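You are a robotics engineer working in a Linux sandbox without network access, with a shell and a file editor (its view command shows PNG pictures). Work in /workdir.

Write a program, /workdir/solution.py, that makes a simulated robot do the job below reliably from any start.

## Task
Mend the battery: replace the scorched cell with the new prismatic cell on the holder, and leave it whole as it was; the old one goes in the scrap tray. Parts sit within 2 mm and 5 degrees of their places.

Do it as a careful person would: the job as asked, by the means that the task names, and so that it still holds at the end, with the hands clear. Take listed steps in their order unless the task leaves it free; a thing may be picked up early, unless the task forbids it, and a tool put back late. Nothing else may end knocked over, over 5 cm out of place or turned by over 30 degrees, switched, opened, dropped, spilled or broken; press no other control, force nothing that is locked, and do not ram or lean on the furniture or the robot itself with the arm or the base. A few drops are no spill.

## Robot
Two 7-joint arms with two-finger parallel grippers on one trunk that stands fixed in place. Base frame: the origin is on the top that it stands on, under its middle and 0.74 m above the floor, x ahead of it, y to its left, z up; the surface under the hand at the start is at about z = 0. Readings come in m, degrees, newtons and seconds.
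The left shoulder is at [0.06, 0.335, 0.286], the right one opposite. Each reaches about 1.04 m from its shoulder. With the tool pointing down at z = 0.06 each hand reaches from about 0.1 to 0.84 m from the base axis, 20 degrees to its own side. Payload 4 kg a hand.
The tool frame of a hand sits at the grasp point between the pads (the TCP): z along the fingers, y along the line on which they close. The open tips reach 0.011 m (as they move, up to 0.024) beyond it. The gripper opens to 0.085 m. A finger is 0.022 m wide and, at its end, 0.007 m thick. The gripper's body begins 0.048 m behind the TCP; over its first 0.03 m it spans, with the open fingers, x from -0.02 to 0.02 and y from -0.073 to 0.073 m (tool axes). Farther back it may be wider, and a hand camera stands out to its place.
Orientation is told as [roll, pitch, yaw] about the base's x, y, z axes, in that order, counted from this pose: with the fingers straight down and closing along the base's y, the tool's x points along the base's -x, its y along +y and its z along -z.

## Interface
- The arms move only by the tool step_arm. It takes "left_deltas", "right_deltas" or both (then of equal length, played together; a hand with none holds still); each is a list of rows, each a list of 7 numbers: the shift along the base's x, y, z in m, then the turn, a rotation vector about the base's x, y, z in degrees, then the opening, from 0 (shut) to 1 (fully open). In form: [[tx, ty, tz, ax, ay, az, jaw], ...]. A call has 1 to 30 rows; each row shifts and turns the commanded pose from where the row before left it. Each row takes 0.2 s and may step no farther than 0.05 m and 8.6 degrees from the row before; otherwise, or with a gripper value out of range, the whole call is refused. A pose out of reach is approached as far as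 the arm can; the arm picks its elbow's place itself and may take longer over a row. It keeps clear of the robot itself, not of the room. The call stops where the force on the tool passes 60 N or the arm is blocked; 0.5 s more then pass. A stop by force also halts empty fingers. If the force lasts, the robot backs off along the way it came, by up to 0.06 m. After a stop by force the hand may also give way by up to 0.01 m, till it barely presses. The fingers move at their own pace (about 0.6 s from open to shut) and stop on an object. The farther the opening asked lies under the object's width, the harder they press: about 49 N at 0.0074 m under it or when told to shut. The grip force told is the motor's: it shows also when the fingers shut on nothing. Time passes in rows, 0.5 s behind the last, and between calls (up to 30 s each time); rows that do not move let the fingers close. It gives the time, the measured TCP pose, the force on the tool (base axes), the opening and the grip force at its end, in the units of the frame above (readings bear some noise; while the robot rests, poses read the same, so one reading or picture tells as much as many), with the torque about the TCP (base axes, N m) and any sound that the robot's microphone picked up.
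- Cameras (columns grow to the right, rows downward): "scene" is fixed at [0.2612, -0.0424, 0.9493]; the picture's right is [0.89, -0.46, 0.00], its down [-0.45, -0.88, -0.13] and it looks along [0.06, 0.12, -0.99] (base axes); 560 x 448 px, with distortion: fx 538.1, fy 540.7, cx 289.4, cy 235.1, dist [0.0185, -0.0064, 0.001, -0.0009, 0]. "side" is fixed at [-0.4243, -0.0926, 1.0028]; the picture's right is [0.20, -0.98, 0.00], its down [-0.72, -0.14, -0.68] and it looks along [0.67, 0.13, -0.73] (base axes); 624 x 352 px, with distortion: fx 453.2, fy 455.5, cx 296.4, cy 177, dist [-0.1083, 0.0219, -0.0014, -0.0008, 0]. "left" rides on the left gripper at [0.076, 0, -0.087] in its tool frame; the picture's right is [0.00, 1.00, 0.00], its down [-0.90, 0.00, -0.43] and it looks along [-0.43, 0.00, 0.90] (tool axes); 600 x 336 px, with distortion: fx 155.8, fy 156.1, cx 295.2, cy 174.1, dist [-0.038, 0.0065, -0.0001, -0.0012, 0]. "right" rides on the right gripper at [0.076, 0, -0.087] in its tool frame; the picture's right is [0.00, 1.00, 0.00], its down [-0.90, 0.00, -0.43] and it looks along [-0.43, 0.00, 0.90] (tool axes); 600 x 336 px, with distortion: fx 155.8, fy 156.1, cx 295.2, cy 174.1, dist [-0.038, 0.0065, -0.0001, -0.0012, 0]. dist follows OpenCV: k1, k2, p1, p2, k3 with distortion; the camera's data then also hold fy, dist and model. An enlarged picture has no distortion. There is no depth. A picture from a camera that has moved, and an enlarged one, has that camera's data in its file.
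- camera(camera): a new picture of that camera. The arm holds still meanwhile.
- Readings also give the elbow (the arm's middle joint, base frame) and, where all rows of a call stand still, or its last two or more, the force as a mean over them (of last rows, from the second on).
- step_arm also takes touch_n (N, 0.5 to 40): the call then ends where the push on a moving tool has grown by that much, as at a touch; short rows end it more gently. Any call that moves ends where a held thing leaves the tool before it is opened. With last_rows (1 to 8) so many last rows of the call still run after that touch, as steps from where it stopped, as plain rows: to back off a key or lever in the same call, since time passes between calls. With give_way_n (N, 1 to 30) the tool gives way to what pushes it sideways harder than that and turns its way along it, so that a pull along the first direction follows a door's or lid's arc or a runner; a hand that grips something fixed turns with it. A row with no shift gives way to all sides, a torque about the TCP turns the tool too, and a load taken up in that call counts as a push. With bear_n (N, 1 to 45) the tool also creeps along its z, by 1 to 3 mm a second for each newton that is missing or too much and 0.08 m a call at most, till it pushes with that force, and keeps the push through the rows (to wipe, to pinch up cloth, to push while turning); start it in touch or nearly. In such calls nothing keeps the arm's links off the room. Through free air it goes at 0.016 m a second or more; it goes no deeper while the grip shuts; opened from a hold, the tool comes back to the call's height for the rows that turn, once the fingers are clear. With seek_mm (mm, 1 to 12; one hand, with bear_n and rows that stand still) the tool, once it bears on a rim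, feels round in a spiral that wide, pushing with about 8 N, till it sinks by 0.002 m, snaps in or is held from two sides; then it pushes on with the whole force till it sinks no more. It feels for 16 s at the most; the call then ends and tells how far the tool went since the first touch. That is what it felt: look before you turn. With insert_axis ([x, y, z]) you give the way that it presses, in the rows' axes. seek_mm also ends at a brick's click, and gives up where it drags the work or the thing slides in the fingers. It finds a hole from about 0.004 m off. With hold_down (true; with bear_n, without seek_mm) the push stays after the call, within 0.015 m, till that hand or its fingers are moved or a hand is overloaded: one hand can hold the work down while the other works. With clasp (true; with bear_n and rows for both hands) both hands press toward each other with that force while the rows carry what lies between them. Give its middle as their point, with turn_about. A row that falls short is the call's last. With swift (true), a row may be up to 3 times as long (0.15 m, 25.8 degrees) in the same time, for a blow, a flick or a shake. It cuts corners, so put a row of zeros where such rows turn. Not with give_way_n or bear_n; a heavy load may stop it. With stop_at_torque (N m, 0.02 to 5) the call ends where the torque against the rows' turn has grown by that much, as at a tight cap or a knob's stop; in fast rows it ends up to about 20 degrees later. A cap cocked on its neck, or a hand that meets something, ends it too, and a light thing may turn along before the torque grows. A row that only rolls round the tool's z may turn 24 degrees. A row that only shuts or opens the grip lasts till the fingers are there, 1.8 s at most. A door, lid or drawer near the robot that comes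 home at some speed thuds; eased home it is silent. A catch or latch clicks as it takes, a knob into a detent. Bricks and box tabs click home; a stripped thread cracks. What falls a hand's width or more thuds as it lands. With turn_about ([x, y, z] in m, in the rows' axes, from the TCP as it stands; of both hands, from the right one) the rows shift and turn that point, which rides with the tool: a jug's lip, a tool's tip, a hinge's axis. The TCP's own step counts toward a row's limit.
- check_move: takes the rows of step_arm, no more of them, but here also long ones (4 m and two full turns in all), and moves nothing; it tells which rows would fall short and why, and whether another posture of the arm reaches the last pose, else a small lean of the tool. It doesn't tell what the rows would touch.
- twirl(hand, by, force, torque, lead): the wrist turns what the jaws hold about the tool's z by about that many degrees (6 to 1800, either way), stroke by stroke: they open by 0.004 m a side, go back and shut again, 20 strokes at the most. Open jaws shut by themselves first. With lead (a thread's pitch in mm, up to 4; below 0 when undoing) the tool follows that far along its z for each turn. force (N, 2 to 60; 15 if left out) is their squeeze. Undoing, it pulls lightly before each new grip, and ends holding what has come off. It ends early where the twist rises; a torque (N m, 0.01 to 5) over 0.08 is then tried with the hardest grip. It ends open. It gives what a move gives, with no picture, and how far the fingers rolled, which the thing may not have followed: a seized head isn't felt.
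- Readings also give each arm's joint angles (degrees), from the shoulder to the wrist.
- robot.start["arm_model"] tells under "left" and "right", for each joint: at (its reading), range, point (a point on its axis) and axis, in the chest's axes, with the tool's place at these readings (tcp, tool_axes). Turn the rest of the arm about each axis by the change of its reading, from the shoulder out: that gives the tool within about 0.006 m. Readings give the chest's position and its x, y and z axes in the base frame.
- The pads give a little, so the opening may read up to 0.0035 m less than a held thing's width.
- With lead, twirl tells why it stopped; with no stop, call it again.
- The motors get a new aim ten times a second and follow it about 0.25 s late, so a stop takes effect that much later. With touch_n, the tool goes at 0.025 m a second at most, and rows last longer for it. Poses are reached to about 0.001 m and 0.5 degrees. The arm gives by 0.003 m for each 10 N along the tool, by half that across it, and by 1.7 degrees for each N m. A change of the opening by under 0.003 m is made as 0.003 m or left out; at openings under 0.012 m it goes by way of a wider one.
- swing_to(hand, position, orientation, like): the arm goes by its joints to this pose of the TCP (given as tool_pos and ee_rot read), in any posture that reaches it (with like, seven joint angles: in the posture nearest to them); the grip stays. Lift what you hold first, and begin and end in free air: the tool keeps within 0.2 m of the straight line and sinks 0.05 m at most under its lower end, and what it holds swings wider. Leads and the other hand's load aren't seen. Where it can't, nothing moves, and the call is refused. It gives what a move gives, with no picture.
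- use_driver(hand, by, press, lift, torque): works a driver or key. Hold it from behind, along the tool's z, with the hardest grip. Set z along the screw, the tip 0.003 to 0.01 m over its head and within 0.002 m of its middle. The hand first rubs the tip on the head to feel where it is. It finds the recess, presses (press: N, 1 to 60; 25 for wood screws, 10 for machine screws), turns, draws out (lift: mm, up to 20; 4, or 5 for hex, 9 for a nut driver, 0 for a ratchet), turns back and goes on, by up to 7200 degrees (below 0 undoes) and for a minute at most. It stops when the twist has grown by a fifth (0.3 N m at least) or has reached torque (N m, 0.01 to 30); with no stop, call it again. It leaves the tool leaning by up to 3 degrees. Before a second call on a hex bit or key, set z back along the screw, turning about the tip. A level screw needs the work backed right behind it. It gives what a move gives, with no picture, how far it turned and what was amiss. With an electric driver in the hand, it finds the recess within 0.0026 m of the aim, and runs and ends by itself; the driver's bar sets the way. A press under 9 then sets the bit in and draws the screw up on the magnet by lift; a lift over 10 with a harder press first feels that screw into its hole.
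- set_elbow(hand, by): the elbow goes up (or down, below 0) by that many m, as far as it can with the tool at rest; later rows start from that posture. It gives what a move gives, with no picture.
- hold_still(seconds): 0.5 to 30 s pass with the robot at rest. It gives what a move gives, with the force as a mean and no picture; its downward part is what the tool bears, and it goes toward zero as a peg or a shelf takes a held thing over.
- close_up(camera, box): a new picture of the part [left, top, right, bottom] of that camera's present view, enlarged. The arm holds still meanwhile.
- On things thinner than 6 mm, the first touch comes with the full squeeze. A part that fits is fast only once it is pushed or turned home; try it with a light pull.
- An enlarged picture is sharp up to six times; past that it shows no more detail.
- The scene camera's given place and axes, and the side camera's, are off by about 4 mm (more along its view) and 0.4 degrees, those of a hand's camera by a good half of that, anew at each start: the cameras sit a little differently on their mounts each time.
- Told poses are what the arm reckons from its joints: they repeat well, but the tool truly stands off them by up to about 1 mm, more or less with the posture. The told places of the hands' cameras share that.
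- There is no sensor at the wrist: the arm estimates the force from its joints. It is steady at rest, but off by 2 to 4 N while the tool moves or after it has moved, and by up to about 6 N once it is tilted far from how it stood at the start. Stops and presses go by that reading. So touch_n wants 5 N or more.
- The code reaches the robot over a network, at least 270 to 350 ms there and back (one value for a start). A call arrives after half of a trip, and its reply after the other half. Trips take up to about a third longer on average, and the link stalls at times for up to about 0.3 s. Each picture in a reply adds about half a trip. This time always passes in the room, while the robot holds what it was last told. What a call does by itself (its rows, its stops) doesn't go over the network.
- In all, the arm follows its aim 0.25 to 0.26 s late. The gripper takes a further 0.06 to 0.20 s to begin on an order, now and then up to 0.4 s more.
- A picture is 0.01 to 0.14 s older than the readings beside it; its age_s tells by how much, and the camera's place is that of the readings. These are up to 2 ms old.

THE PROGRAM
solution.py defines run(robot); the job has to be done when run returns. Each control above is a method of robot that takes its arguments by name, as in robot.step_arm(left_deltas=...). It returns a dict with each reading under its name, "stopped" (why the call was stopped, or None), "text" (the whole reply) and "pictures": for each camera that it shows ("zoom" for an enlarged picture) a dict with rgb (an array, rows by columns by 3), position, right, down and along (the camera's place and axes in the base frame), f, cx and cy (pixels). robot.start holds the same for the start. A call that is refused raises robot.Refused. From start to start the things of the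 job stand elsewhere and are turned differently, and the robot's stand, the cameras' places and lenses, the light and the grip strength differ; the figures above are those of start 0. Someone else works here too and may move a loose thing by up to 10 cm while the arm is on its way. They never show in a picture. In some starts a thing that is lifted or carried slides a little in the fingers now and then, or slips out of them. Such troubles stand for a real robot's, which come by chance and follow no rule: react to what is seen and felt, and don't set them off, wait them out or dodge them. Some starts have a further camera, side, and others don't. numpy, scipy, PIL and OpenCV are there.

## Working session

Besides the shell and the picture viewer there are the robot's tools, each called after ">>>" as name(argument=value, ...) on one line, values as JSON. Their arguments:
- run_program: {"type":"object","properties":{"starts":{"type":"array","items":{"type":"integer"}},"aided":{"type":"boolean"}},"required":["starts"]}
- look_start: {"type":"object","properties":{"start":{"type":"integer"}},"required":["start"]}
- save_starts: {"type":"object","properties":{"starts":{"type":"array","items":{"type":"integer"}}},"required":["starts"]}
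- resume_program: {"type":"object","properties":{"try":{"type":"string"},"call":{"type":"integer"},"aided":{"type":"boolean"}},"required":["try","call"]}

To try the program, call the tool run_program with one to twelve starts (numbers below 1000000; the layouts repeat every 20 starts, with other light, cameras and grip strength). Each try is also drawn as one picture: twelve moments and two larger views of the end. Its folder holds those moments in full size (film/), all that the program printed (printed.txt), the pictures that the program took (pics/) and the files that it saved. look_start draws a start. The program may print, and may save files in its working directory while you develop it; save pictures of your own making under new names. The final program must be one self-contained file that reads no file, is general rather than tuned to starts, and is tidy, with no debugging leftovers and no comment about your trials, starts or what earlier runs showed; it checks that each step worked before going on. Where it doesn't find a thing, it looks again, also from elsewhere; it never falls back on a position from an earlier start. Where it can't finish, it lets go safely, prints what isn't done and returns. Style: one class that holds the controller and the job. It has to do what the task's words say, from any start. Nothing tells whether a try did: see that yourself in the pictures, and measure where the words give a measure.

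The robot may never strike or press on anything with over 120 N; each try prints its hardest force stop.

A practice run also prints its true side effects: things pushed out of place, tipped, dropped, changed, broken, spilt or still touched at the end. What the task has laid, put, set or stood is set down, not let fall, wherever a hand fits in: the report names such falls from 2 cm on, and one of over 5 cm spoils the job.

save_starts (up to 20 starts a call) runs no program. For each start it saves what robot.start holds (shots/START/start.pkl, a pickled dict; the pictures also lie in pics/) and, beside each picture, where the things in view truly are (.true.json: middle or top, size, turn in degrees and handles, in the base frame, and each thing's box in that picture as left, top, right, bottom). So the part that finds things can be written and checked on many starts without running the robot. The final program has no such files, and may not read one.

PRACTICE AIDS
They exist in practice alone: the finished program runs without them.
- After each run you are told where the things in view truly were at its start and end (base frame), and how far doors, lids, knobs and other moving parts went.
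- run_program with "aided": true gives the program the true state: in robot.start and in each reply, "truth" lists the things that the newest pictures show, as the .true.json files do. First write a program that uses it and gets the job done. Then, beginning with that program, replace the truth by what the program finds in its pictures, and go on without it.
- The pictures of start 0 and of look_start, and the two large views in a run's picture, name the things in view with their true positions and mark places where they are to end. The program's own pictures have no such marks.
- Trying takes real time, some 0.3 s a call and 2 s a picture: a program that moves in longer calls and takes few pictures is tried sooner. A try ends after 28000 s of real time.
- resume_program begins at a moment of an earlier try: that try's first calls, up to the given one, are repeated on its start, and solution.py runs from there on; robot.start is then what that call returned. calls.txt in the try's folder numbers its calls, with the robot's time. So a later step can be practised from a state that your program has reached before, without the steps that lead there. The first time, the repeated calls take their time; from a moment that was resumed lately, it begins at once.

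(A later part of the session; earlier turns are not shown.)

```bash
cd /workdir && head -70 runs/016_start1/printed.txt | cut -c1-220
```

```text
[0 0s] == survey  
[38 68s] == take_off lid {'battery': '0.470 -0.114 -94', 'tray': '0.450 0.070 90', 'holder': '0.430 -0.422 92', 'new cell': '0.320 -0.178 46'} 
[43 92s] look right battery [0.79] moved 1.3 ['battery case d[-0.2  1.6 -0.8] yaw-0.2 tilt0.0/0.0']
[49 102s] close left case 59.8 lean 38 [-3.7  2.  -0.4] 43.7
[52 105s] look right battery [0.74] moved 1.4 ['battery case d[-1.   1.4 -1. ] yaw0.1 tilt0.0/0.0']
[56 112s] close right lid 14.0 lean 0 [0.9 0.2 1. ] 43.9
[57 115s]     step_arm   ['heard: pop']
[57 115s]     z right 147.0 [ 0.8 -0.6 -1.5] [-3.2 -0.5  4.7]
[64 130s] load right lid [0.79, 0.79, 0.64, 0.24] slid [-0.  -0.2  0.1] [-0.  -0.3 -0. ] ['battery case lid d[-1.   0.6 -1.4] yaw0.1 tilt0.3/0.0']
[66 134s]     step_arm stopped: stopped in row 7 (right hand): the force on the tool changed by as much as was asked; the commanded pose now l []
[66 134s] lower right -1.0 [0.6 1.1] [-0.2  0.   4.8]
[69 138s] look right lid [0.68] moved 1.9 ['battery case lid d[-0.1  0.3 -1.5] yaw0.1 tilt0.0/0.0']
[69 138s] == take_off bridge  
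[76 150s] look right battery [0.71] moved 0.9 ['battery case d[-0.9  0.5 -1.1] yaw0.1 tilt0.0/0.0']
[81 158s] close right bridge 11.9 lean 0 [ 0.8 -0.9  0. ] 43.8
[82 161s]     step_arm   ['heard: pop']
[82 161s]     z right 128.1 [ 0.2  0.4 -0.8] [-3.8  1.5  2.2]
[85 167s] load right bridge [0.94, 0.74, 0.88, 0.94] slid [0.2 0.1 0.1] [-0.  -0.   0.1] ['contact bridge d[-0.1  0.8 -1. ] yaw-0.0 tilt0.3/0.0']
[87 171s]     step_arm stopped: stopped in row 7 (right hand): the force on the tool changed by as much as was asked; the commanded pose now l []
[87 171s] lower right -0.8 [ 0.8 -0.2] [-0.1 -0.7  1.1]
[90 175s] look right bridge [1.0] moved 0.8 ['contact bridge d[-0.5  1.6 -0.1] yaw-0.2 tilt0.0/0.0']
[90 175s] == find_scorched_cell  
[92 179s] look right battery [0.59] moved 0.6 ['battery case d[-0.8  1.  -1.4] yaw-0.1 tilt0.0/0.0']
[92 179s] == scrap_old_cell  2
[96 185s] look right battery [0.59] moved 0.9 ['battery case d[-0.3  0.4 -1.1] yaw-0.1 tilt0.0/0.0']
[102 195s] close right old cell 52.2 lean 0 [ 0.4  0.6 -0.7] 43.7
[103 197s]     z right 84.6 [ 1.4  0.5 -3. ] [-4.2 -1.3  2. ]
[116 228s] look right tray [0.98] moved 4.2 ['scrap tray d[-1.3 -4.   0.1] yaw0.0 tilt0.0/0.0']
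[117 228s] load right old cell [0.38, 0.51, 0.41, 0.53] slid [-0.1 -0.1  3.3] [ 0.1 -1.5 -0. ] ['scorched cell d[-1.5  1.1  0.7] yaw-0.1 tilt1.7/1.0']
[119 234s]     step_arm stopped: stopped in row 7 (right hand): the force on the tool changed by as much as was asked; the commanded pose now l []
[119 234s] lower right 0.9 [0.7 0.1] [ 0.5 -0.8 -1.9]
[122 238s] look right old cell [0.55] moved 1.1 ['scorched cell d[-1.1 -0.4 -0.5] yaw-0.2 tilt0.0/0.0']
[122 238s] == fit new cell  
[129 252s] look right new cell [0.88] moved 1.4 ['prismatic cell d[-1.  -0.1  0.1] yaw-0.0 tilt0.0/0.0']
[135 262s] close right new cell 52.2 lean 0 [ 0.2  0.2 -0.1] 43.1
[138 270s] look right battery [0.66] moved 2.2 ['battery case d[-1.1 -0.6 -1.5] yaw-0.0 tilt0.0/0.0']
[140 273s] load right new cell [0.78, 0.78, 0.8, 0.78] slid [-1.  -0.1 -0.2] [ 0.  -1.1  0. ] ['prismatic cell d[-1.1  0.4 -0.5] yaw-0.0 tilt1.4/0.0']
[145 286s]     step_arm stopped: stopped in row 5 (right hand): the force on the tool changed by as much as was asked; the commanded pose now l []
[145 286s] lower right 1.6 [-0.4  0.7] [-0.4  0.  -2. ]
[146 287s]     z right 73.4 [-0.8  0.   2.1] [-1.6 -0.2 -0.7]
[147 289s]     z right 73.4 [-1.7 -0.5  6.5] [-1.5 -0.1 -0.8]
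[148 290s]     z right 73.4 [-1.8 -0.1 10.2] [-1.6 -0.2 -0.7]
[149 291s]     z right 73.3 [-2.5 -0.6 14.6] [-1.6 -0.2 -0.7]
[150 293s]     z right 73.5 [0.2 1.  2.6] [-1.6 -0.1 -0.9]
[153 297s] look right battery [0.56] moved 0.5 ['battery case d[-0.9 -0.2 -1.2] yaw-0.4 tilt0.0/0.0']
[153 297s] == fit bridge  
[157 304s] look right bridge [0.94] moved 1.8 ['contact bridge d[-0.8 -0.  -0.9] yaw-0.2 tilt0.0/0.0']
[163 314s] close right bridge 11.9 lean 0 [-0.6 -0.3 -0.2] 44.1
[164 316s]     z right 80.8 [ 0.6 -0.3 -2.3] [-1.6 -0.1 -0.7]
[166 319s] look right battery [0.59] moved 0.5 ['battery case d[-1.  -0.2 -1.7] yaw-0.2 tilt0.0/0.0']
[168 322s] load right bridge [0.93, 0.82, 0.84, 0.93] slid [ 0.5 -0.1 -0.5] [ 0. -0. -0.] ['contact bridge d[-0.9  0.9 -0.6] yaw-0.2 tilt0.0/0.0']
[170 328s]     step_arm stopped: stopped in row 14 (right hand): the force on the tool changed by as much as was asked; the commanded pose now  []
[170 328s] lower right 1.8 [-0.1 -0.2] [ 0.4 -0.4  0.9]
[171 329s]     z right 116.1 [-0.1 -0.9  4.6] [-1.5 -0.2 -0.7]
[172 330s]     z right 116.1 [-0.3 -0.3  8.1] [-1.5 -0.2 -0.7]
[173 332s]     z right 116.0 [-1.2 -0.8 12.3] [-1.6 -0.1 -0.8]
[174 333s]     z right 116.0 [-2.2 -1.6 16.1] [-1.7 -0.2 -0.7]
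[175 334s]     z right 115.9 [-3.3 -2.2 20.1] [-1.7 -0.1 -0.8]
[176 336s]     step_arm   ['heard: snap']
[176 336s]     z right 115.2 [-4.4 -3.3 22.5] [-1.5 -0.1 -0.7]
[177 337s]     z right 115.3 [1.8 0.9 2.2] [-1.6 -0.1 -0.7]
[180 341s] look right battery [0.73] moved 1.3 ['battery case d[-0.9 -0.4 -0.5] yaw0.4 tilt0.0/0.0']
[180 341s] == fit lid  
[184 348s] look right lid [0.7] moved 1.2 ['battery case lid d[-1.  -0.4 -1.7] yaw0.1 tilt0.0/0.0']
[190 358s] close right lid 14.0 lean 0 [-0.2  0.8 -1.2] 43.9
[191 360s]     z right 171.8 [ 0.1  0.9 -1.8] [-1.5  0.  -0.7]
[193 363s] look right battery [0.65] moved 1.1 ['battery case d[-1.2 -1.  -1.3] yaw0.8 tilt0.0/0.0']
[195 366s] load right lid [0.74, 0.74, 0.41, 0.73] slid [-1.  -0.2 -0.3] [-0.  -0.7  0.1] ['battery case lid d[-0.8 -0.5 -0.7] yaw0.1 tilt0.6/0.0']
[199 377s]     step_arm stopped: stopped in row 26 (right hand): the force on the tool changed by as much as was asked; the commanded pose now  []
[199 377s] lower right 1.6 [0.7 0.2] [-0.2  1.1  2.4]
```

View /workdir/runs/016_start1/film.png

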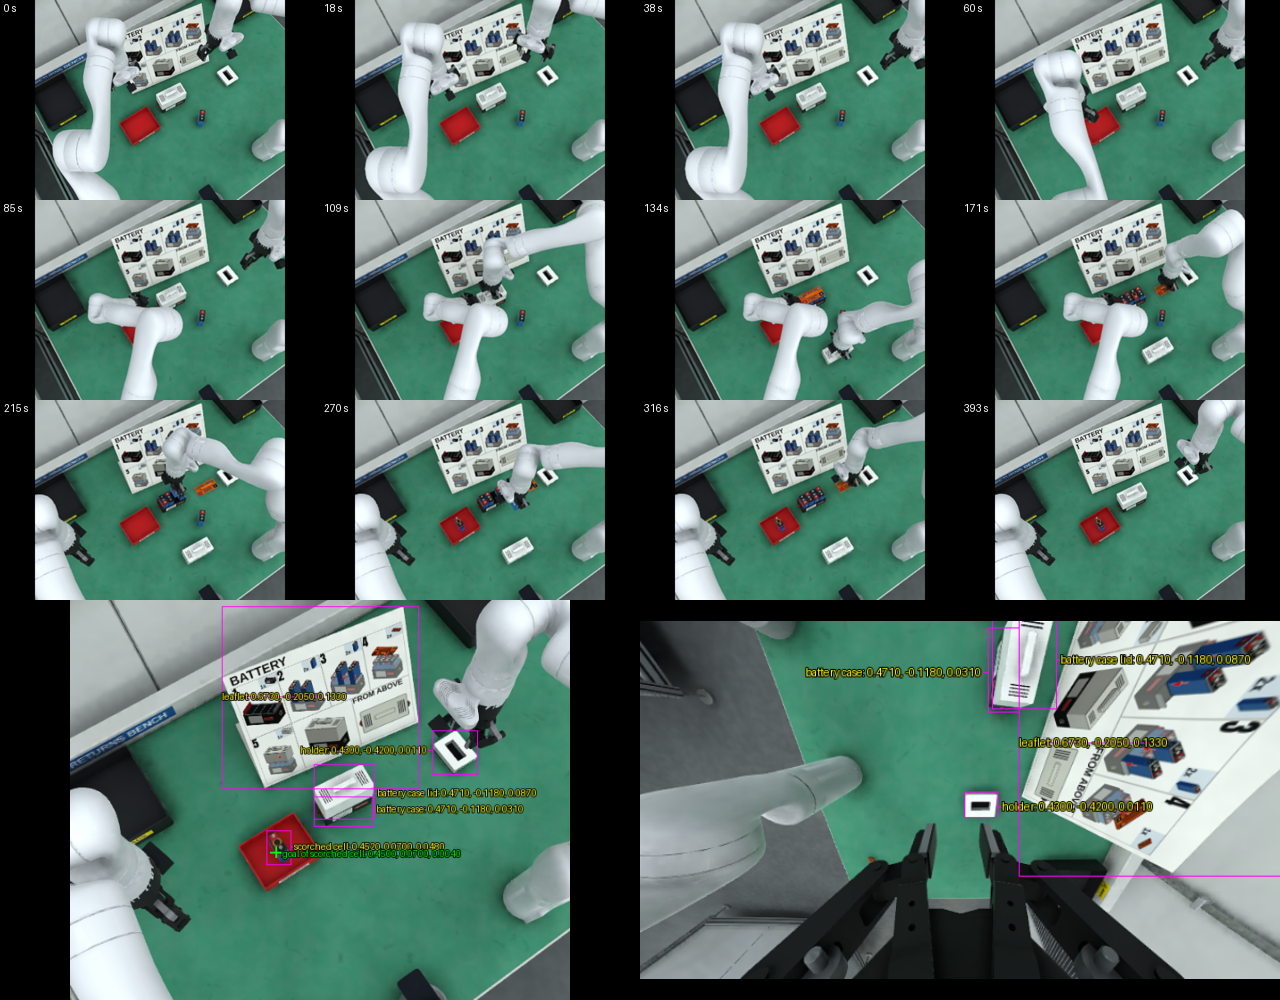

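>>> run_program(starts=[6,7,10,11,15,17,19,4], aided=true)

```text
start 6: the program ran to its end; ended at 415 s after 220 calls; force stops 0; side effects: none; picture: runs/017_start6/film.png
truly, at the start (base frame, m): battery case middle [0.352, -0.082, 0.031], turned -7.0 degrees; prismatic cell middle [0.464, -0.177, 0.044], turned 70.0 degrees; battery case lid middle [0.352, -0.082, 0.087], turned -7.0 degrees; scrap tray top [0.198, 0.085, 0.004], turned -45.0 degrees; holder middle [0.53, -0.276, 0.011], turned -45.0 degrees; leaflet middle [0.587, 0.018, 0.133], turned -48.0 degrees; scrap tray middle [0.198, 0.085, 0.015], turned -45.0 degrees
truly, at the end (base frame, m): battery case middle [0.356, -0.084, 0.031], turned -7.0 degrees; prismatic cell middle [0.37, -0.086, 0.048], turned -7.0 degrees; battery case lid middle [0.356, -0.084, 0.087], turned -7.0 degrees; scorched cell middle [0.2, 0.086, 0.048], turned 134.0 degrees; scrap tray top [0.198, 0.085, 0.004], turned -45.0 degrees; holder middle [0.53, -0.276, 0.011], turned -45.0 degrees
w-0.1 tilt0.2/0.0']
[173 331s]     step_arm stopped: stopped in row 12 (left hand): the force on the tool changed by as much as was asked; the commanded pose now l []
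[173 331s] lower left 2.6 [ 0.3 -0.4] [0.2 0.8 1.8]
[174 333s]     z left 117.5 [-1.7  2.7  4.8] [-1.2  0.3  3.3]
[175 334s]     z left 117.3 [-1.2  2.5  8. ] [-1.1  0.4  3.3]
[176 335s]     z left 117.3 [-1.7  3.6 11.9] [-1.1  0.1  3.4]
[177 336s]     z left 117.2 [-3.   3.8 15.4] [-1.4  0.4  3.4]
[178 338s]     z left 117.2 [-3.6  4.9 19.4] [-1.1  0.3  3.3]
[179 339s]     z left 117.2 [-4.2  5.9 22.5] [-1.2  0.4  3.3]
[180 340s]     z left 117.0 [-4.7  7.  26.2] [-1.3  0.3  3.4]
[181 342s]     z left 117.0 [-4.1  6.2 27.8] [-1.3  0.2  3.3]
[182 343s]     z left 117.0 [-4.6  7.2 31.4] [-1.2  0.4  3.2]
[183 344s]     z left 116.9 [-5.3  8.2 34.9] [-1.3  0.3  3.4]
[184 345s]     z left 116.6 [-6.1  9.3 38.2] [-1.4  0.4  3.3]
[185 347s]     step_arm   ['heard: snap']
[185 347s]     z left 116.0 [-5.3  8.6 41.7] [-1.3  0.3  3.2]
[186 348s]     z left 116.1 [ 1.  -1.8  7.1] [-1.3  0.2  3.3]
[189 353s] look left battery [0.74] moved 4.4 ['battery case d[0.2 0.1 0.3] yaw-0.1 tilt0.0/0.0']
[189 353s] == fit lid  
[194 369s] look right lid [0.62] moved 0.5 ['battery case lid d[-0.1 -0.  -1.4] yaw0.3 tilt0.0/0.0']
[200 379s] close right lid 14.0 lean 0 [-1.  -1.   2.6] 52.7
[201 381s]     z right 172.4 [-1.5  0.1  3.5] [ 1.   0.9 -0.2]
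[203 384s] look right battery [0.69] moved 1.5 ['battery case d[1.5 0.7 0.6] yaw-0.1 tilt0.0/0.0']
[205 387s] load right lid [0.77, 0.64, 0.77, 0.64] slid [ 0.6 -0.3 -0.7] [-0.   0.2 -0.1] ['battery case lid d[-0.   0.3 -0.2] yaw-0.1 tilt0.4/0.0']
[209 397s]     step_arm stopped: stopped in row 25 (right hand): the force on the tool changed by as much as was asked; the commanded pose now  []
[209 397s] lower right 0.4 [ 0.2 -0.2] [-0.9  1.9  5.2]
[210 398s]     z right 135.7 [-1.1  1.2  9.7] [ 1.   1.1 -0.2]
[211 399s]     z right 135.6 [-1.8  0.4 14.4] [ 1.   1.  -0.2]
[212 401s]     z right 135.5 [-3.5  0.5 19.5] [ 1.   1.  -0.4]
[213 402s]     z right 135.6 [-3.2 -1.  21.5] [ 1.1  1.  -0.2]
[214 403s]     z right 135.5 [-4.6 -0.9 26. ] [ 1.   1.  -0.2]
[215 404s]     step_arm   ['heard: snap']
[215 404s]     z right 134.6 [-5.9 -1.1 28.6] [ 0.9  1.1 -0.3]
[216 406s]     z right 134.7 [-1.2  1.9  7. ] [ 1.2  1.  -0.2]
[219 410s] look right battery [0.66] moved 1.0 ['battery case d[ 0.2 -0.3 -0.2] yaw0.3 tilt0.0/0.0']
[219 410s] == clear_hands  
The battery is mended.

start 7: the program ran to its end; ended at 417 s after 215 calls; force stops 0; side effects: none; picture: runs/017_start7/film.png
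truly, at the start (base frame, m): battery case middle [0.395, -0.094, 0.031], turned -3.0 degrees; prismatic cell middle [0.696, 0.105, 0.044], turned -17.0 degrees; battery case lid middle [0.395, -0.094, 0.087], turned -3.0 degrees; scrap tray top [0.382, 0.09, 0.004], turned 168.0 degrees; leaflet middle [0.49, 0.312, 0.133], turned -9.0 degrees; scrap tray middle [0.382, 0.09, 0.015], turned 168.0 degrees; holder middle [0.62, 0.03, 0.011], turned 0.0 degrees
truly, at the end (base frame, m): battery case middle [0.399, -0.095, 0.031], turned -4.0 degrees; prismatic cell middle [0.357, -0.092, 0.048], turned -4.0 degrees; prismatic cell middle [0.384, -0.094, 0.048], turned 176.0 degrees; prismatic cell middle [0.413, -0.096, 0.048], turned -3.0 degrees; prismatic cell middle [0.44, -0.097, 0.048], turned 177.0 degrees; contact bridge middle [0.399, -0.095, 0.095], turned -4.0 degrees; battery case lid middle [0.399, -0.095, 0.087], turned -4.0 degrees; scorched cell middle [0.38, 0.091, 0.048], turned 33.0 degrees; scrap tray top [0.382, 0.09, 0.004], turned 168.0 degrees; leaflet middle [0.49, 0.312, 0.133], turned -9.0 degrees; holder middle [0.62, 0.03, 0.011], turned 0.0 degrees; seal bin middle [0.93, 0.36, 0.025], turned 0.0 degrees; scrap tray middle [0.382, 0.09, 0.015], turned 168.0 degrees

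[168 335s]     z right 82.3 [ 3.  -0.8 -1.1] [-0.2 -0.3  1.4]
[170 338s] look right battery [0.71] moved 1.2 ['battery case d[ 0.2 -0.6 -0.2] yaw-0.3 tilt0.0/0.0']
[172 341s] load right bridge [0.92, 0.75, 0.92, 0.87] slid [ 0.5 -0.2 -0.1] [ 0.   0.2 -0. ] ['contact bridge d[-0.2 -0.3 -0.2] yaw0.4 tilt0.4/0.0']
[176 349s]     step_arm stopped: stopped in row 13 (right hand): the force on the tool changed by as much as was asked; the commanded pose now  []
[176 349s] lower right 0.7 [ 0.7 -0.2] [ 1.7 -1.4 -0.7]
[177 351s]     z right 117.3 [ 1.4 -1.9  3.2] [-0.4 -0.2  1.1]
[178 352s]     z right 117.2 [ 0.8 -1.2  7.2] [-0.2 -0.4  1.3]
[179 353s]     z right 117.2 [-0.4 -2.  11.8] [-0.2 -0.1  1.3]
[180 354s]     z right 117.1 [-1.4 -2.7 16.3] [-0.2 -0.3  1.3]
[181 356s]     z right 117.0 [-2.4 -3.5 20.7] [-0.1 -0.2  1.4]
[182 357s]     step_arm   ['heard: snap']
[182 357s]     z right 116.2 [-3.6 -5.  23.4] [-0.3 -0.3  1.5]
[183 359s]     z right 116.2 [ 0.9 -0.7  1.4] [-0.3 -0.3  1.4]
[186 362s] look right battery [0.74] moved 1.1 ['battery case d[ 0.3 -0.4 -0.1] yaw-0.7 tilt0.0/0.0']
[186 362s] == fit lid  
[190 371s] look right lid [0.75] moved 0.8 ['battery case lid d[ 0.   0.2 -1.2] yaw-0.3 tilt0.0/0.0']
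[194 378s] close right lid 14.1 lean 0 [-1.  -0.7  0.9] 47.9
[195 381s]     z right 172.9 [ 3.2 -0.7 -3.3] [ 0.  -0.2  1.1]
[197 384s] look right battery [0.69] moved 0.8 ['battery case d[ 0.3  0.3 -0.4] yaw-0.5 tilt0.0/0.0']
[199 387s] load right lid [0.85, 0.62, 0.68, 0.67] slid [-0.6 -0.1 -0.2] [-0.  -0.4  0. ] ['battery case lid d[-0.3 -0.  -0.2] yaw0.2 tilt0.3/0.0']
[203 397s]     step_arm stopped: stopped in row 25 (right hand): the force on the tool changed by as much as was asked; the commanded pose now  []
[203 397s] lower right 1.1 [-0.1 -0.2] [ 1.4 -1.9  1.9]
[204 399s]     z right 136.4 [ 0.8 -2.2  5.7] [ 0.1 -0.1  1.2]
[205 400s]     z right 136.3 [ 0.  -3.   9.8] [ 0.  -0.2  1.2]
[206 401s]     z right 136.3 [-0.9 -2.2 13.9] [ 0.1 -0.1  1. ]
[207 403s]     z right 136.2 [-1.7 -2.7 18.4] [ 0.  -0.3  1. ]
[208 404s]     z right 136.1 [-1.2 -3.4 22.6] [ 0.  -0.1  1. ]
[209 405s]     z right 136.1 [-1.6 -3.6 24.3] [ 0.1 -0.2  1. ]
[210 406s]     step_arm   ['heard: snap']
[210 406s]     z right 135.1 [-4.4 -3.4 26.3] [-0.1 -0.2  1.1]
[211 408s]     z right 135.1 [0.7 0.7 4.2] [ 0.1 -0.3  1.1]
[214 412s] look right battery [0.87] moved 0.4 ['battery case d[-0.5  0.2 -0.2] yaw0.4 tilt0.0/0.0']
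[214 412s] == clear_hands  
The battery is mended.

start 10: the program ran to its end; ended at 442 s after 228 calls; force stops 0; side effects: none; picture: runs/017_start10/film.png
truly, at the start (base frame, m): battery case middle [0.365, -0.1, 0.031], turned 24.0 degrees; prismatic cell middle [0.637, 0.092, 0.044], turned -158.0 degrees; battery case lid middle [0.365, -0.1, 0.087], turned 24.0 degrees; scrap tray top [0.337, 0.088, 0.004], turned -16.0 degrees; leaflet middle [0.404, 0.333, 0.133], turned -14.0 degrees; scrap tray middle [0.337, 0.088, 0.015], turned -16.0 degrees; holder middle [0.588, 0.051, 0.011], turned 1.0 degrees
truly, at the end (base frame, m): battery case middle [0.363, -0.101, 0.031], turned 25.0 degrees; prismatic cell middle [0.325, -0.119, 0.048], turned 25.0 degrees; prismatic cell middle [0.35, -0.107, 0.048], turned -155.0 degrees; prismatic cell middle [0.376, -0.095, 0.048], turned 25.0 degrees; prismatic cell middle [0.401, -0.083, 0.048], turned -155.0 degrees; contact bridge middle [0.363, -0.101, 0.095], turned 25.0 degrees; battery case lid middle [0.363, -0.101, 0.087], turned 25.0 degrees; scorched cell middle [0.339, 0.088, 0.048], turned 164.0 degrees; scrap tray top [0.337, 0.088, 0.004], turned -16.0 degrees; leaflet middle [0.404, 0.333, 0.133], turned -14.0 degrees
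] moved 1.8 ['contact bridge d[-0.6  0.3 -0.9] yaw0.5 tilt0.0/0.0']
[182 361s] close right bridge 11.8 lean 0 [-2.7  0.3  0.8] 52.0
[183 363s]     z right 82.3 [ 0.6 -0.6 -1. ] [-0.8 -1.4  0.9]
[185 368s] look right battery [0.68] moved 1.3 ['battery case d[-0.8 -0.1 -0.7] yaw1.1 tilt0.0/0.0']
[187 371s] load right bridge [0.93, 0.93, 0.92, 0.93] slid [ 0.7 -0.  -0.6] [-0.  -0.1  0. ] ['contact bridge d[-0.2  0.4 -0.9] yaw0.5 tilt0.1/0.0']
[189 376s]     step_arm stopped: stopped in row 13 (right hand): the force on the tool changed by as much as was asked; the commanded pose now  []
[189 376s] lower right 1.2 [ 0.2 -0.2] [-1.1 -0.6  4.3]
[190 377s]     z right 117.9 [-1.4 -0.7  8.4] [-1.  -1.5  0.9]
[191 379s]     z right 117.8 [-1.5 -0.2 13.2] [-0.9 -1.5  1. ]
[192 380s]     z right 117.8 [-1.4 -1.6 18.5] [-1.  -1.6  0.9]
[193 381s]     z right 117.7 [-3.6 -1.5 23.5] [-0.9 -1.5  1. ]
[194 383s]     z right 117.5 [-3.1 -2.9 25.6] [-1.  -1.5  1. ]
[195 384s]     step_arm   ['heard: snap']
[195 384s]     z right 116.6 [-3.3 -3.7 31.1] [-1.  -1.5  0.9]
[196 386s]     z right 116.7 [ 1.9 -1.3  5.5] [-0.8 -1.7  0.8]
[199 390s] look right battery [0.74] moved 0.5 ['battery case d[-0.4  0.2 -0.3] yaw0.2 tilt0.0/0.0']
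[199 390s] == fit lid  
[203 396s] look right lid [0.83] moved 8.8 ['battery case lid d[-0.4 -0.1 -0.8] yaw-0.2 tilt0.0/0.0']
[209 406s] close right lid 14.1 lean 0 [-1.2 -0.7  1.4] 51.6
[210 409s]     z right 173.7 [-2.8 -0.1  1.5] [-1.1 -1.6  1. ]
[212 411s] look right battery [0.69] moved 1.2 ['battery case d[-1.3 -0.2 -1. ] yaw0.0 tilt0.0/0.0']
[214 414s] load right lid [0.86, 0.66, 0.86, 0.86] slid [-0.6 -0.4  0.3] [-0.  -0.7 -0.1] ['battery case lid d[-0.2  0.5 -1. ] yaw0.4 tilt0.8/0.0']
[218 424s]     step_arm stopped: stopped in row 24 (right hand): the force on the tool changed by as much as was asked; the commanded pose now  []
[218 424s] lower right 1.9 [0.7 0. ] [ 0.3 -1.2  2.5]
[219 426s]     z right 137.7 [-0.4 -0.5  6.8] [-1.  -1.5  1.1]
[220 427s]     z right 137.5 [ 0.1 -0.3 11.2] [-0.8 -1.5  1.1]
[221 428s]     z right 137.4 [-0.5 -0.4 13.9] [-1.  -1.7  1.1]
[222 430s]     z right 137.4 [-1.4 -0.5 18.8] [-0.8 -1.6  1. ]
[223 431s]     step_arm   ['heard: snap']
[223 431s]     z right 136.4 [-3.1 -0.2 21.9] [-0.9 -1.7  1. ]
[224 433s]     z right 136.5 [1.2 1.3 4.4] [-1.  -1.6  1. ]
[227 437s] look right battery [0.76] moved 1.1 ['battery case d[-0.3 -0.2 -0.4] yaw0.1 tilt0.0/0.0']
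[227 437s] == clear_hands  
The battery is mended.

start 11: the program ran to its end; ended at 1453 s after 657 calls; force stops 0; side effects: none; picture: runs/017_start11/film.png
truly, at the start (base frame, m): battery case middle [0.426, -0.108, 0.031], turned 22.0 degrees; prismatic cell middle [0.388, -0.235, 0.044], turned -72.0 degrees; battery case lid middle [0.426, -0.108, 0.087], turned 22.0 degrees; scrap tray top [0.198, 0.085, 0.004], turned -45.0 degrees; leaflet middle [0.572, 0.041, 0.133], turned -38.0 degrees; holder middle [0.53, -0.276, 0.011], turned -45.0 degrees; scrap tray middle [0.198, 0.085, 0.015], turned -45.0 degrees
truly, at the end (base frame, m): battery case middle [0.427, -0.107, 0.031], turned 22.0 degrees; prismatic cell middle [0.388, -0.122, 0.048], turned 22.0 degrees; prismatic cell middle [0.414, -0.112, 0.048], turned -159.0 degrees; prismatic cell middle [0.2, 0.086, 0.048], turned 135.0 degrees; prismatic cell middle [0.466, -0.092, 0.048], turned -158.0 degrees; contact bridge middle [0.339, -0.01, 0.01], turned 21.0 degrees; battery case lid middle [0.34, -0.411, 0.039], turned 22.0 degrees; scorched cell middle [0.44, -0.103, 0.048], turned 22.0 degrees; scrap tray top [0.198, 0.085, 0.004], turned -45.0 degrees; holder middle [0.53, -0.276, 0.011], turned -45.0 degrees; leaflet middle [0.572, 0.041, 0.133], turned -38.0 degrees; tag bin middle [0.233, 0.488, 0.025], turned -45.0 degrees
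['battery case d[1.3 0.9 0.5] yaw-1.2 tilt0.0/0.0']
[92 175s] == scrap_old_cell  2
[96 181s] look right battery [0.49] moved 0.6 ['battery case d[0.9 0.7 0. ] yaw-1.2 tilt0.0/0.0']
[102 191s] close right old cell 52.0 lean 0 [-2.2 -2.5 -1.1] 45.8
[103 193s]     z right 85.8 [-1.5 -1.6 -1.3] [ 1.7 -0.5  1. ]
[104 195s]     step_arm stopped: stopped in row 5 (right hand): the held thing left the tool; the commanded pose is now the measured one []
Setback: the right arm was stopped: stopped in row 5 (right hand): the held thing left the tool; the commanded pose is now the measured one
Setback: the old cell slipped out of the right hand
[156 314s] find_again old cell False
Setback: cannot find the old cell
[199 410s] find_again old cell False
Setback: cannot find the old cell
[234 485s] find_again old cell False
Setback: cannot find the old cell
[252 519s] find_again old cell (array([ 386., -232.,    0.]), np.float64(1.2074182697257333e-06), ['prismatic cell d[-2.  3. -0.] yaw-10.0 tilt0.0/0.0'])
[256 530s] look right old cell [0.66] moved 3.8 ['prismatic cell d[-0.  -0.3  0.3] yaw-1.4 tilt0.0/0.0']
[262 540s] close right old cell 52.0 lean 0 [-2.3 -2.4  0.3] 45.8
[269 557s] look right tray [0.99] moved 4.6 ['scrap tray d[-2.1  0.4  2.2] yaw-0.7 tilt0.0/0.0']
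[270 557s] load right old cell [0.45, 0.45, 0.5, 0.49] slid [-0.5  0.2 -1.1] [-0.  -1.1 -0. ] ['prismatic cell d[-1.4  0.3  1.3] yaw-0.9 tilt1.0/0.0']
[272 562s]     step_arm stopped: stopped in row 6 (right hand): the force on the tool changed by as much as was asked; the commanded pose now l []
[272 562s] lower right 1.5 [-0.2  0.1] [-1.3 -2.  -2.5]
[319 666s] find_again old cell False
Setback: cannot find the old cell
[321 666s] find_again old cell (array([186.,  78.,   0.]), np.float64(1.2074182697257333e-06), [])
[321 666s] == fit new cell  
[368 779s] find_again new cell False
Setback: cannot find the new cell
[411 876s] find_again new cell False
Setback: cannot find the new cell
[452 972s] find_again new cell False
Setback: cannot find the new cell
[493 1068s] find_again new cell False
Setback: cannot find the new cell
[534 1164s] find_again new cell False
Setback: cannot find the new cell
[575 1260s] find_again new cell False
Setback: cannot find the new cell
[616 1355s] find_again new cell False
Setback: cannot find the new cell
[657 1451s] find_again new cell False
Setback: cannot find the new cell
[657 1451s] == clear_hands  
Not done: put in the new cell; put the bridge back; put the lid back

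start 15: the program ran to its end; ended at 207 s after 107 calls; force stops 0; side effects: none; picture: runs/017_start15/film.png
truly, at the start (base frame, m): battery case middle [0.242, -0.14, 0.031], turned -76.0 degrees; prismatic cell middle [0.141, -0.09, 0.044], turned -102.0 degrees; battery case lid middle [0.242, -0.14, 0.087], turned -76.0 degrees; scrap tray top [0.25, 0.17, 0.004], turned -90.0 degrees; seal bin middle [0.56, -0.63, 0.025], turned -90.0 degrees; leaflet middle [0.508, -0.111, 0.133], turned -74.0 degrees; holder middle [0.23, -0.32, 0.011], turned -90.0 degrees
truly, at the end (base frame, m): battery case middle [0.243, -0.139, 0.031], turned -77.0 degrees; prismatic cell middle [0.234, -0.098, 0.048], turned -77.0 degrees; prismatic cell middle [0.24, -0.125, 0.048], turned 103.0 degrees; prismatic cell middle [0.141, -0.09, 0.044], turned -102.0 degrees; prismatic cell middle [0.253, -0.18, 0.048], turned 103.0 degrees; contact bridge middle [0.27, 0.009, 0.01], turned -77.0 degrees; battery case lid middle [0.421, 0.199, 0.039], turned -16.0 degrees; scorched cell middle [0.246, -0.153, 0.048], turned -77.0 degrees; scrap tray top [0.25, 0.17, 0.004], turned -90.0 degrees; leaflet middle [0.508, -0.111, 0.133], turned -74.0 degrees; holder middle [0.23, -0.32, 0.011], turned -90.0 degrees; scrap tray middle [0.25, 0.17, 0.015], turned -90.0 degrees; tag bin middle [0.56, 0.43, 0.025], turned -90.0 degrees
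[0 0s] == survey  
[40 65s] == take_off lid {'battery': '0.242 -0.140 104', 'tray': '0.254 0.172 -90', 'holder': '0.230 -0.322 -90', 'new cell': '0.140 -0.090 -106'} 
[52 96s] look left battery [0.79] moved 1.5 ['battery case d[ 0.4  0.3 -1.4] yaw-0.3 tilt0.0/0.0']
[58 106s] close right case 60.1 lean 53 [0.1 0.2 6. ] 53.5
[61 109s] look left battery [0.78] moved 1.4 ['battery case d[ 0.1  0.5 -1.8] yaw-0.4 tilt0.0/0.0']
[67 119s] close left lid 13.9 lean 0 [ 1.8 -0.9 -1. ] 53.8
[68 121s]     step_arm   ['heard: pop']
[68 121s]     z left 146.2 [ 0.8  0.5 -1.5] [ 0.3 -0.4 12.6]
[71 131s] load left lid [0.89, 0.89, 0.59, 0.62] slid [ 0.   0.1 -0.5] [ 0.  -0.3  0.2] ['battery case lid d[-1.   0.6 -1.2] yaw0.3 tilt0.1/0.0']
[73 136s]     step_arm stopped: stopped in row 8 (left hand): the force on the tool changed by as much as was asked; the commanded pose now li []
[73 136s] lower left -1.0 [ 1.1 -0.3] [ 1.6 -0.2  1.2]
[76 139s] look left lid [0.82] moved 1.0 ['battery case lid d[-0.8  0.9 -1.5] yaw-0.5 tilt0.0/0.0']
[76 139s] == take_off bridge  
[80 147s] look left battery [0.81] moved 0.5 ['battery case d[ 0.4  0.8 -1.5] yaw0.0 tilt0.0/0.0']
[86 157s] close left bridge 12.1 lean 0 [ 2.  -0.3  0. ] 53.5
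[87 159s]     step_arm   ['heard: pop']
[87 159s]     z left 127.8 [ 1.   0.3 -1.9] [-0.7  4.4  0.8]
[90 164s] load left bridge [0.94, 0.82, 0.53, 0.94] slid [-0.2 -0.1 -0.2] [ 0.   0.2 -0. ] ['contact bridge d[ 0.   1.4 -0.5] yaw-0.0 tilt0.2/0.0']
[92 169s]     step_arm stopped: stopped in row 7 (left hand): the force on the tool changed by as much as was asked; the commanded pose now li []
[92 169s] lower left -0.6 [ 0.2 -1.2] [ 1.  -0.8 -1. ]
[95 173s] look left bridge [0.99] moved 0.6 ['contact bridge d[-0.2  0.7 -0.5] yaw-0.1 tilt0.0/0.0']
[95 173s] == find_scorched_cell  
[99 184s] look left battery [0.54] moved 1.0 ['battery case d[ 0.6  0.1 -0.8] yaw-0.6 tilt0.0/0.0']
[99 184s] == scrap_old_cell  2
Setback: no hand can get at the case to hold it
Setback: no hand can get at the case to hold it
Setback: no hand can get at the case to hold it
Setback: no hand can get at the case to hold it
Setback: no hand can get at the case to hold it
Setback: no hand can get at the case to hold it
Setback: no hand can get at the case to hold it
Setback: no hand can get at the case to hold it
[102 191s] == clear_hands  
Not done: put the scorched cell in the tray; put in the new cell; put the bridge back; put the lid back

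start 17: the program ran to its end; ended at 202 s after 102 calls; force stops 0; side effects: none; picture: runs/017_start17/film.png
truly, at the start (base frame, m): battery case middle [0.231, -0.146, 0.031], turned -136.0 degrees; prismatic cell middle [0.38, -0.299, 0.044], turned 13.0 degrees; battery case lid middle [0.231, -0.146, 0.087], turned -136.0 degrees; scrap tray top [0.3, 0.12, 0.004], turned -90.0 degrees; leaflet middle [0.539, -0.041, 0.133], turned -90.0 degrees; seal bin middle [0.61, -0.68, 0.025], turned -90.0 degrees; holder middle [0.28, -0.37, 0.011], turned -90.0 degrees; scrap tray middle [0.3, 0.12, 0.015], turned -90.0 degrees
truly, at the end (base frame, m): battery case middle [0.23, -0.147, 0.031], turned -136.0 degrees; prismatic cell middle [0.26, -0.119, 0.048], turned -136.0 degrees; prismatic cell middle [0.24, -0.138, 0.048], turned 44.0 degrees; prismatic cell middle [0.38, -0.299, 0.044], turned 13.0 degrees; prismatic cell middle [0.2, -0.176, 0.048], turned 44.0 degrees; contact bridge middle [0.531, -0.369, 0.01], turned -136.0 degrees; battery case lid middle [0.301, -0.501, 0.039], turned -136.0 degrees; scorched cell middle [0.22, -0.157, 0.048], turned -136.0 degrees; scrap tray top [0.3, 0.12, 0.004], turned -90.0 degrees; holder middle [0.28, -0.37, 0.011], turned -90.0 degrees; scrap tray middle [0.3, 0.12, 0.015], turned -90.0 degrees; leaflet middle [0.539, -0.041, 0.133], turned -90.0 degrees; tag bin middle [0.61, 0.38, 0.025], turned -90.0 degrees
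[0 0s] == survey  
[39 63s] == take_off lid {'battery': '0.232 -0.146 -136', 'tray': '0.302 0.122 -90', 'holder': '0.280 -0.370 -84', 'new cell': '0.380 -0.298 10'} 
[52 98s] look right battery [0.87] moved 2.1 ['battery case d[-1.  -0.4  0.4] yaw0.0 tilt0.0/0.0']
[58 108s] close left case 60.0 lean 38 [ 0.5 -3.4 -0.8] 54.8
[61 111s] look right battery [0.78] moved 0.2 ['battery case d[-1.2 -0.4  0.2] yaw0.2 tilt0.0/0.0']
[67 121s] close right lid 13.9 lean 0 [-0.8 -3.2  0.5] 54.5
[68 123s]     step_arm   ['heard: pop']
[68 123s]     z right 147.8 [ 0.6 -1.1 -2. ] [ 0.4 -2.   5.7]
[71 130s] load right lid [0.78, 0.78, 0.59, 0.59] slid [ 0.4 -0.3  0.2] [-0.   0.4  0. ] ['battery case lid d[-0.2 -0.4 -0.6] yaw-0.1 tilt0.6/0.0']
[73 135s]     step_arm stopped: stopped in row 7 (right hand): the force on the tool changed by as much as was asked; the commanded pose now l []
[73 135s] lower right -0.2 [ 0.3 -1.2] [-2.3 -0.8  1.5]
[76 138s] look right lid [0.76] moved 1.4 ['battery case lid d[-0.9 -0.4 -0.3] yaw0.3 tilt0.0/0.0']
[76 138s] == take_off bridge  
[80 146s] look right battery [0.73] moved 0.8 ['battery case d[-0.1 -0.2  0.4] yaw-0.1 tilt0.0/0.0']
[86 156s] close right bridge 12.0 lean 0 [-0.3 -2.  -0.3] 55.1
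[87 158s]     step_arm   ['heard: pop']
[87 158s]     z right 129.3 [-1.8  0.4 -1.9] [ 1.8 -0.7  0.1]
[90 166s] load right bridge [0.9, 0.82, 0.91, 0.88] slid [-0.1  0.   0.1] [-0.   0.7 -0. ] ['contact bridge d[-0.3  0.4  0.2] yaw-0.1 tilt0.6/0.0']
[92 171s]     step_arm stopped: stopped in row 6 (right hand): the force on the tool changed by as much as was asked; the commanded pose now l []
[92 171s] lower right 1.2 [ 0.5 -0.2] [-0.5 -1.3  1.3]
[95 174s] look right bridge [0.99] moved 1.1 ['contact bridge d[-1.2  0.1  0.2] yaw0.0 tilt0.0/0.0']
[95 174s] == find_scorched_cell  
[97 180s] look right battery [0.6] moved 0.7 ['battery case d[-0.6 -0.4 -0.1] yaw0.1 tilt0.0/0.0']
[97 180s] == scrap_old_cell  2
Setback: no hand can get at the case to hold it
Setback: no hand can get at the case to hold it
Setback: no hand can get at the case to hold it
Setback: no hand can get at the case to hold it
Setback: no hand can get at the case to hold it
Setback: no hand can get at the case to hold it
Setback: no hand can get at the case to hold it
Setback: no hand can get at the case to hold it
[100 187s] == clear_hands  
Not done: put the scorched cell in the tray; put in the new cell; put the bridge back; put the lid back

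start 19: the program ran to its end; ended at 390 s after 218 calls; force stops 0; side effects: none; picture: runs/017_start19/film.png
truly, at the start (base frame, m): battery case middle [0.25, 0.073, 0.031], turned -127.0 degrees; prismatic cell middle [0.223, -0.083, 0.044], turned -92.0 degrees; battery case lid middle [0.25, 0.073, 0.087], turned -127.0 degrees; scrap tray top [0.391, -0.002, 0.004], turned 21.0 degrees; leaflet middle [0.55, -0.2, 0.133], turned -120.0 degrees; scrap tray middle [0.391, -0.002, 0.015], turned 21.0 degrees; holder middle [0.148, -0.177, 0.011], turned -135.0 degrees
truly, at the end (base frame, m): battery case middle [0.249, 0.069, 0.031], turned -128.0 degrees; prismatic cell middle [0.24, 0.058, 0.048], turned -129.0 degrees; battery case lid middle [0.249, 0.069, 0.087], turned -128.0 degrees; scorched cell middle [0.389, -0.003, 0.048], turned -160.0 degrees; scrap tray top [0.391, -0.002, 0.004], turned 21.0 degrees; copper shunt middle [-0.279, -0.088, 0.01], turned -138.0 degrees; holder middle [0.148, -0.177, 0.011], turned -135.0 degrees
  0.7] yaw-0.0 tilt0.0/0.0']
[169 308s] close left bridge 12.2 lean 0 [0.3 0.4 2.3] 47.8
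[170 310s]     z left 82.8 [-1.5  0.4 -1.6] [-0.3 -0.4 -1.7]
[172 314s] look left battery [0.56] moved 1.2 ['battery case d[-0.3 -0.7 -0.2] yaw-0.6 tilt0.0/0.0']
[174 316s] load left bridge [0.9, 0.87, 0.9, 0.87] slid [-0.2  0.1 -0.1] [-0.   0.9  0.1] ['contact bridge d[-0.6 -0.1  0. ] yaw-0.1 tilt0.9/0.0']
[178 324s]     step_arm stopped: stopped in row 13 (left hand): the force on the tool changed by as much as was asked; the commanded pose now l []
[178 324s] lower left 1.7 [ 0.1 -0.3] [-1.4 -0.8  2.5]
[179 325s]     z left 118.3 [-1.7  0.1  6.8] [-0.4 -0.5 -1.6]
[180 326s]     z left 118.1 [-2.1  1.3 12.5] [-0.2 -0.3 -1.8]
[181 328s]     z left 118.0 [-2.5  1.9 15. ] [-0.4 -0.4 -1.8]
[182 329s]     z left 117.9 [-2.2  1.4 19.4] [-0.3 -0.3 -1.7]
[183 330s]     z left 117.6 [-3.   2.3 24. ] [-0.3 -0.4 -1.7]
[184 332s]     step_arm   ['heard: snap']
[184 332s]     z left 117.1 [-3.5  3.7 27.8] [-0.5 -0.3 -1.6]
[185 333s]     z left 117.2 [-0.9 -0.4  5.2] [-0.1 -0.4 -1.6]
[188 337s] look left battery [0.71] moved 1.9 ['battery case d[ 0.  -1.3  0.8] yaw-1.0 tilt0.0/0.0']
[188 337s] == fit lid  
[192 344s] look left lid [0.53] moved 1.4 ['battery case lid d[-0.8 -0.4 -0.9] yaw-0.0 tilt0.0/0.0']
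[198 354s] close left lid 14.1 lean 0 [-1.3 -1.5 -0.8] 48.0
[199 356s]     z left 173.2 [-0.9 -1.1 -1.8] [-0.1 -0.3 -1.7]
[201 359s] look left battery [0.63] moved 1.1 ['battery case d[ 0.6 -1.7  1.7] yaw-1.2 tilt0.0/0.0']
[203 362s] load left lid [0.77, 0.78, 0.77, 0.78] slid [ 0.4 -0.  -0.5] [0.  0.4 0.1] ['battery case lid d[-0.1 -0.9  0.2] yaw0.3 tilt0.5/0.0']
[207 372s]     step_arm stopped: stopped in row 25 (left hand): the force on the tool changed by as much as was asked; the commanded pose now l []
[207 372s] lower left -0.2 [ 0.2 -0.1] [-1.5 -0.7  2.3]
[208 374s]     z left 137.5 [-0.3  1.4  6.3] [-0.3 -0.6 -1.5]
[209 375s]     z left 137.3 [-1.7  1.5 10.7] [-0.5 -0.5 -1.6]
[210 376s]     z left 137.2 [-0.9  2.6 13.2] [-0.3 -0.5 -1.6]
[211 377s]     z left 137.1 [-2.7  2.5 17.9] [-0.5 -0.4 -1.6]
[212 378s]     z left 136.9 [-2.4  2.  22.1] [-0.3 -0.5 -1.7]
[213 380s]     step_arm   ['heard: snap']
[213 380s]     z left 136.1 [-2.5  6.2 25.4] [-0.2 -0.6 -1.6]
[214 381s]     z left 136.1 [-0.1  1.9  3.1] [-0.3 -0.4 -1.7]
[217 385s] look left battery [0.62] moved 2.2 ['battery case d[-0.1 -0.9 -0.1] yaw-0.6 tilt0.0/0.0']
[217 385s] == clear_hands  
The battery is mended.

start 4: the program ran to its end; ended at 578 s after 287 calls; force stops 0; side effects: none; picture: runs/017_start4/film.png
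truly, at the start (base frame, m): battery case middle [0.255, -0.051, 0.031], turned -135.0 degrees; prismatic cell middle [0.179, -0.03, 0.044], turned -21.0 degrees; battery case lid middle [0.255, -0.051, 0.087], turned -135.0 degrees; scrap tray top [0.509, 0.156, 0.004], turned -135.0 degrees; leaflet middle [0.519, -0.111, 0.133], turned -135.0 degrees; scrap tray middle [0.509, 0.156, 0.015], turned -135.0 degrees
truly, at the end (base frame, m): battery case middle [0.256, -0.053, 0.031], turned -135.0 degrees; prismatic cell middle [0.286, -0.024, 0.048], turned -135.0 degrees; prismatic cell middle [0.266, -0.043, 0.048], turned 45.0 degrees; prismatic cell middle [0.247, -0.063, 0.048], turned -135.0 degrees; prismatic cell middle [0.226, -0.083, 0.048], turned 45.0 degrees; contact bridge middle [0.256, -0.053, 0.095], turned -135.0 degrees; battery case lid middle [0.256, -0.053, 0.087], turned -135.0 degrees; scorched cell middle [0.512, 0.156, 0.048], turned -91.0 degrees; scrap tray top [0.509, 0.156, 0.004], turned -135.0 degrees; leaflet middle [0.519, -0.111, 0.133], turned -135.0 degrees; holder middle [0.148, -0.177, 0.011], turned -135.0 degrees
0.4 tilt0.0/0.0']
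[233 481s] close left bridge 11.9 lean 0 [ 0.2 -0.7  0.7] 44.1
[234 482s]     z left 82.3 [ 0.8 -1.  -0.7] [-0.4  0.5  0.2]
[236 487s] look left battery [0.6] moved 1.0 ['battery case d[ 0.4 -0.9 -0.7] yaw-0.1 tilt0.0/0.0']
[238 490s] load left bridge [0.91, 0.92, 0.74, 0.75] slid [-0.2 -0.  -0.3] [ 0.   0.5 -0. ] ['contact bridge d[ 0.3 -0.6 -0.1] yaw-0.2 tilt0.3/0.0']
[242 498s]     step_arm stopped: stopped in row 14 (left hand): the force on the tool changed by as much as was asked; the commanded pose now l []
[242 498s] lower left 2.2 [ 0.2 -0. ] [1.5 0.7 0. ]
[243 499s]     z left 118.1 [1.4 1.  2.1] [-0.4  0.4  0.1]
[244 500s]     z left 118.0 [-0.5  1.8  8. ] [-0.4  0.4  0.1]
[245 502s]     z left 117.9 [-1.   2.9 12.3] [-0.4  0.4  0.2]
[246 503s]     z left 117.9 [-1.7  3.9 16.3] [-0.4  0.3  0.2]
[247 504s]     z left 117.8 [-1.5  4.1 20.4] [-0.4  0.4  0.2]
[248 506s]     z left 117.8 [-1.3  4.7 23.9] [-0.5  0.3  0.2]
[249 507s]     z left 117.8 [-1.7  5.4 26.1] [-0.5  0.4  0.1]
[250 508s]     step_arm   ['heard: snap']
[250 508s]     z left 116.8 [-2.1  7.1 27.6] [-0.4  0.4  0.2]
[251 510s]     z left 116.9 [ 1.3 -0.7  2.1] [-0.5  0.3  0.2]
[254 514s] look left battery [0.71] moved 0.9 ['battery case d[-0.4 -0.6 -0.2] yaw-0.1 tilt0.0/0.0']
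[254 514s] == fit lid  
[265 537s] look right lid [0.72] moved 0.7 ['battery case lid d[ 0.2  0.2 -1.5] yaw0.2 tilt0.0/0.0']
[269 544s] close right lid 13.9 lean 0 [-0.2  1.9  0.7] 43.5
[270 547s]     z right 172.2 [-0.1  1.1 -0.7] [ 0.4 -1.3 -0.7]
[272 550s] look right battery [0.64] moved 0.5 ['battery case d[-0.  -0.9 -0.4] yaw-0.4 tilt0.0/0.0']
[274 553s] load right lid [0.82, 0.63, 0.82, 0.68] slid [ 0.3  0.  -0.1] [-0.   0.2  0.2] ['battery case lid d[ 0.2 -0.  -0.8] yaw0.0 tilt0.5/0.0']
[278 563s]     step_arm stopped: stopped in row 26 (right hand): the force on the tool changed by as much as was asked; the commanded pose now  []
[278 563s] lower right 1.0 [-0.1  0.3] [-0.8  0.8  1.5]
[279 565s]     z right 136.2 [-1.   0.6  5.3] [ 0.4 -1.4 -0.7]
[280 566s]     z right 136.1 [-1.7 -0.5 10.6] [ 0.3 -1.4 -0.8]
[281 567s]     z right 136.0 [-2.3 -1.7 15.9] [ 0.6 -1.3 -0.8]
[282 568s]     step_arm   ['heard: snap']
[282 568s]     z right 135.8 [-1.5 -1.7 16.4] [ 0.4 -1.4 -0.6]
[283 570s]     z right 134.9 [-0.7  1.4  1.7] [ 0.5 -1.2 -0.7]
[286 574s] look right battery [0.74] moved 1.0 ['battery case d[ 0.3  0.1 -0.5] yaw-0.5 tilt0.0/0.0']
[286 574s] == clear_hands  
The battery is mended.
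```

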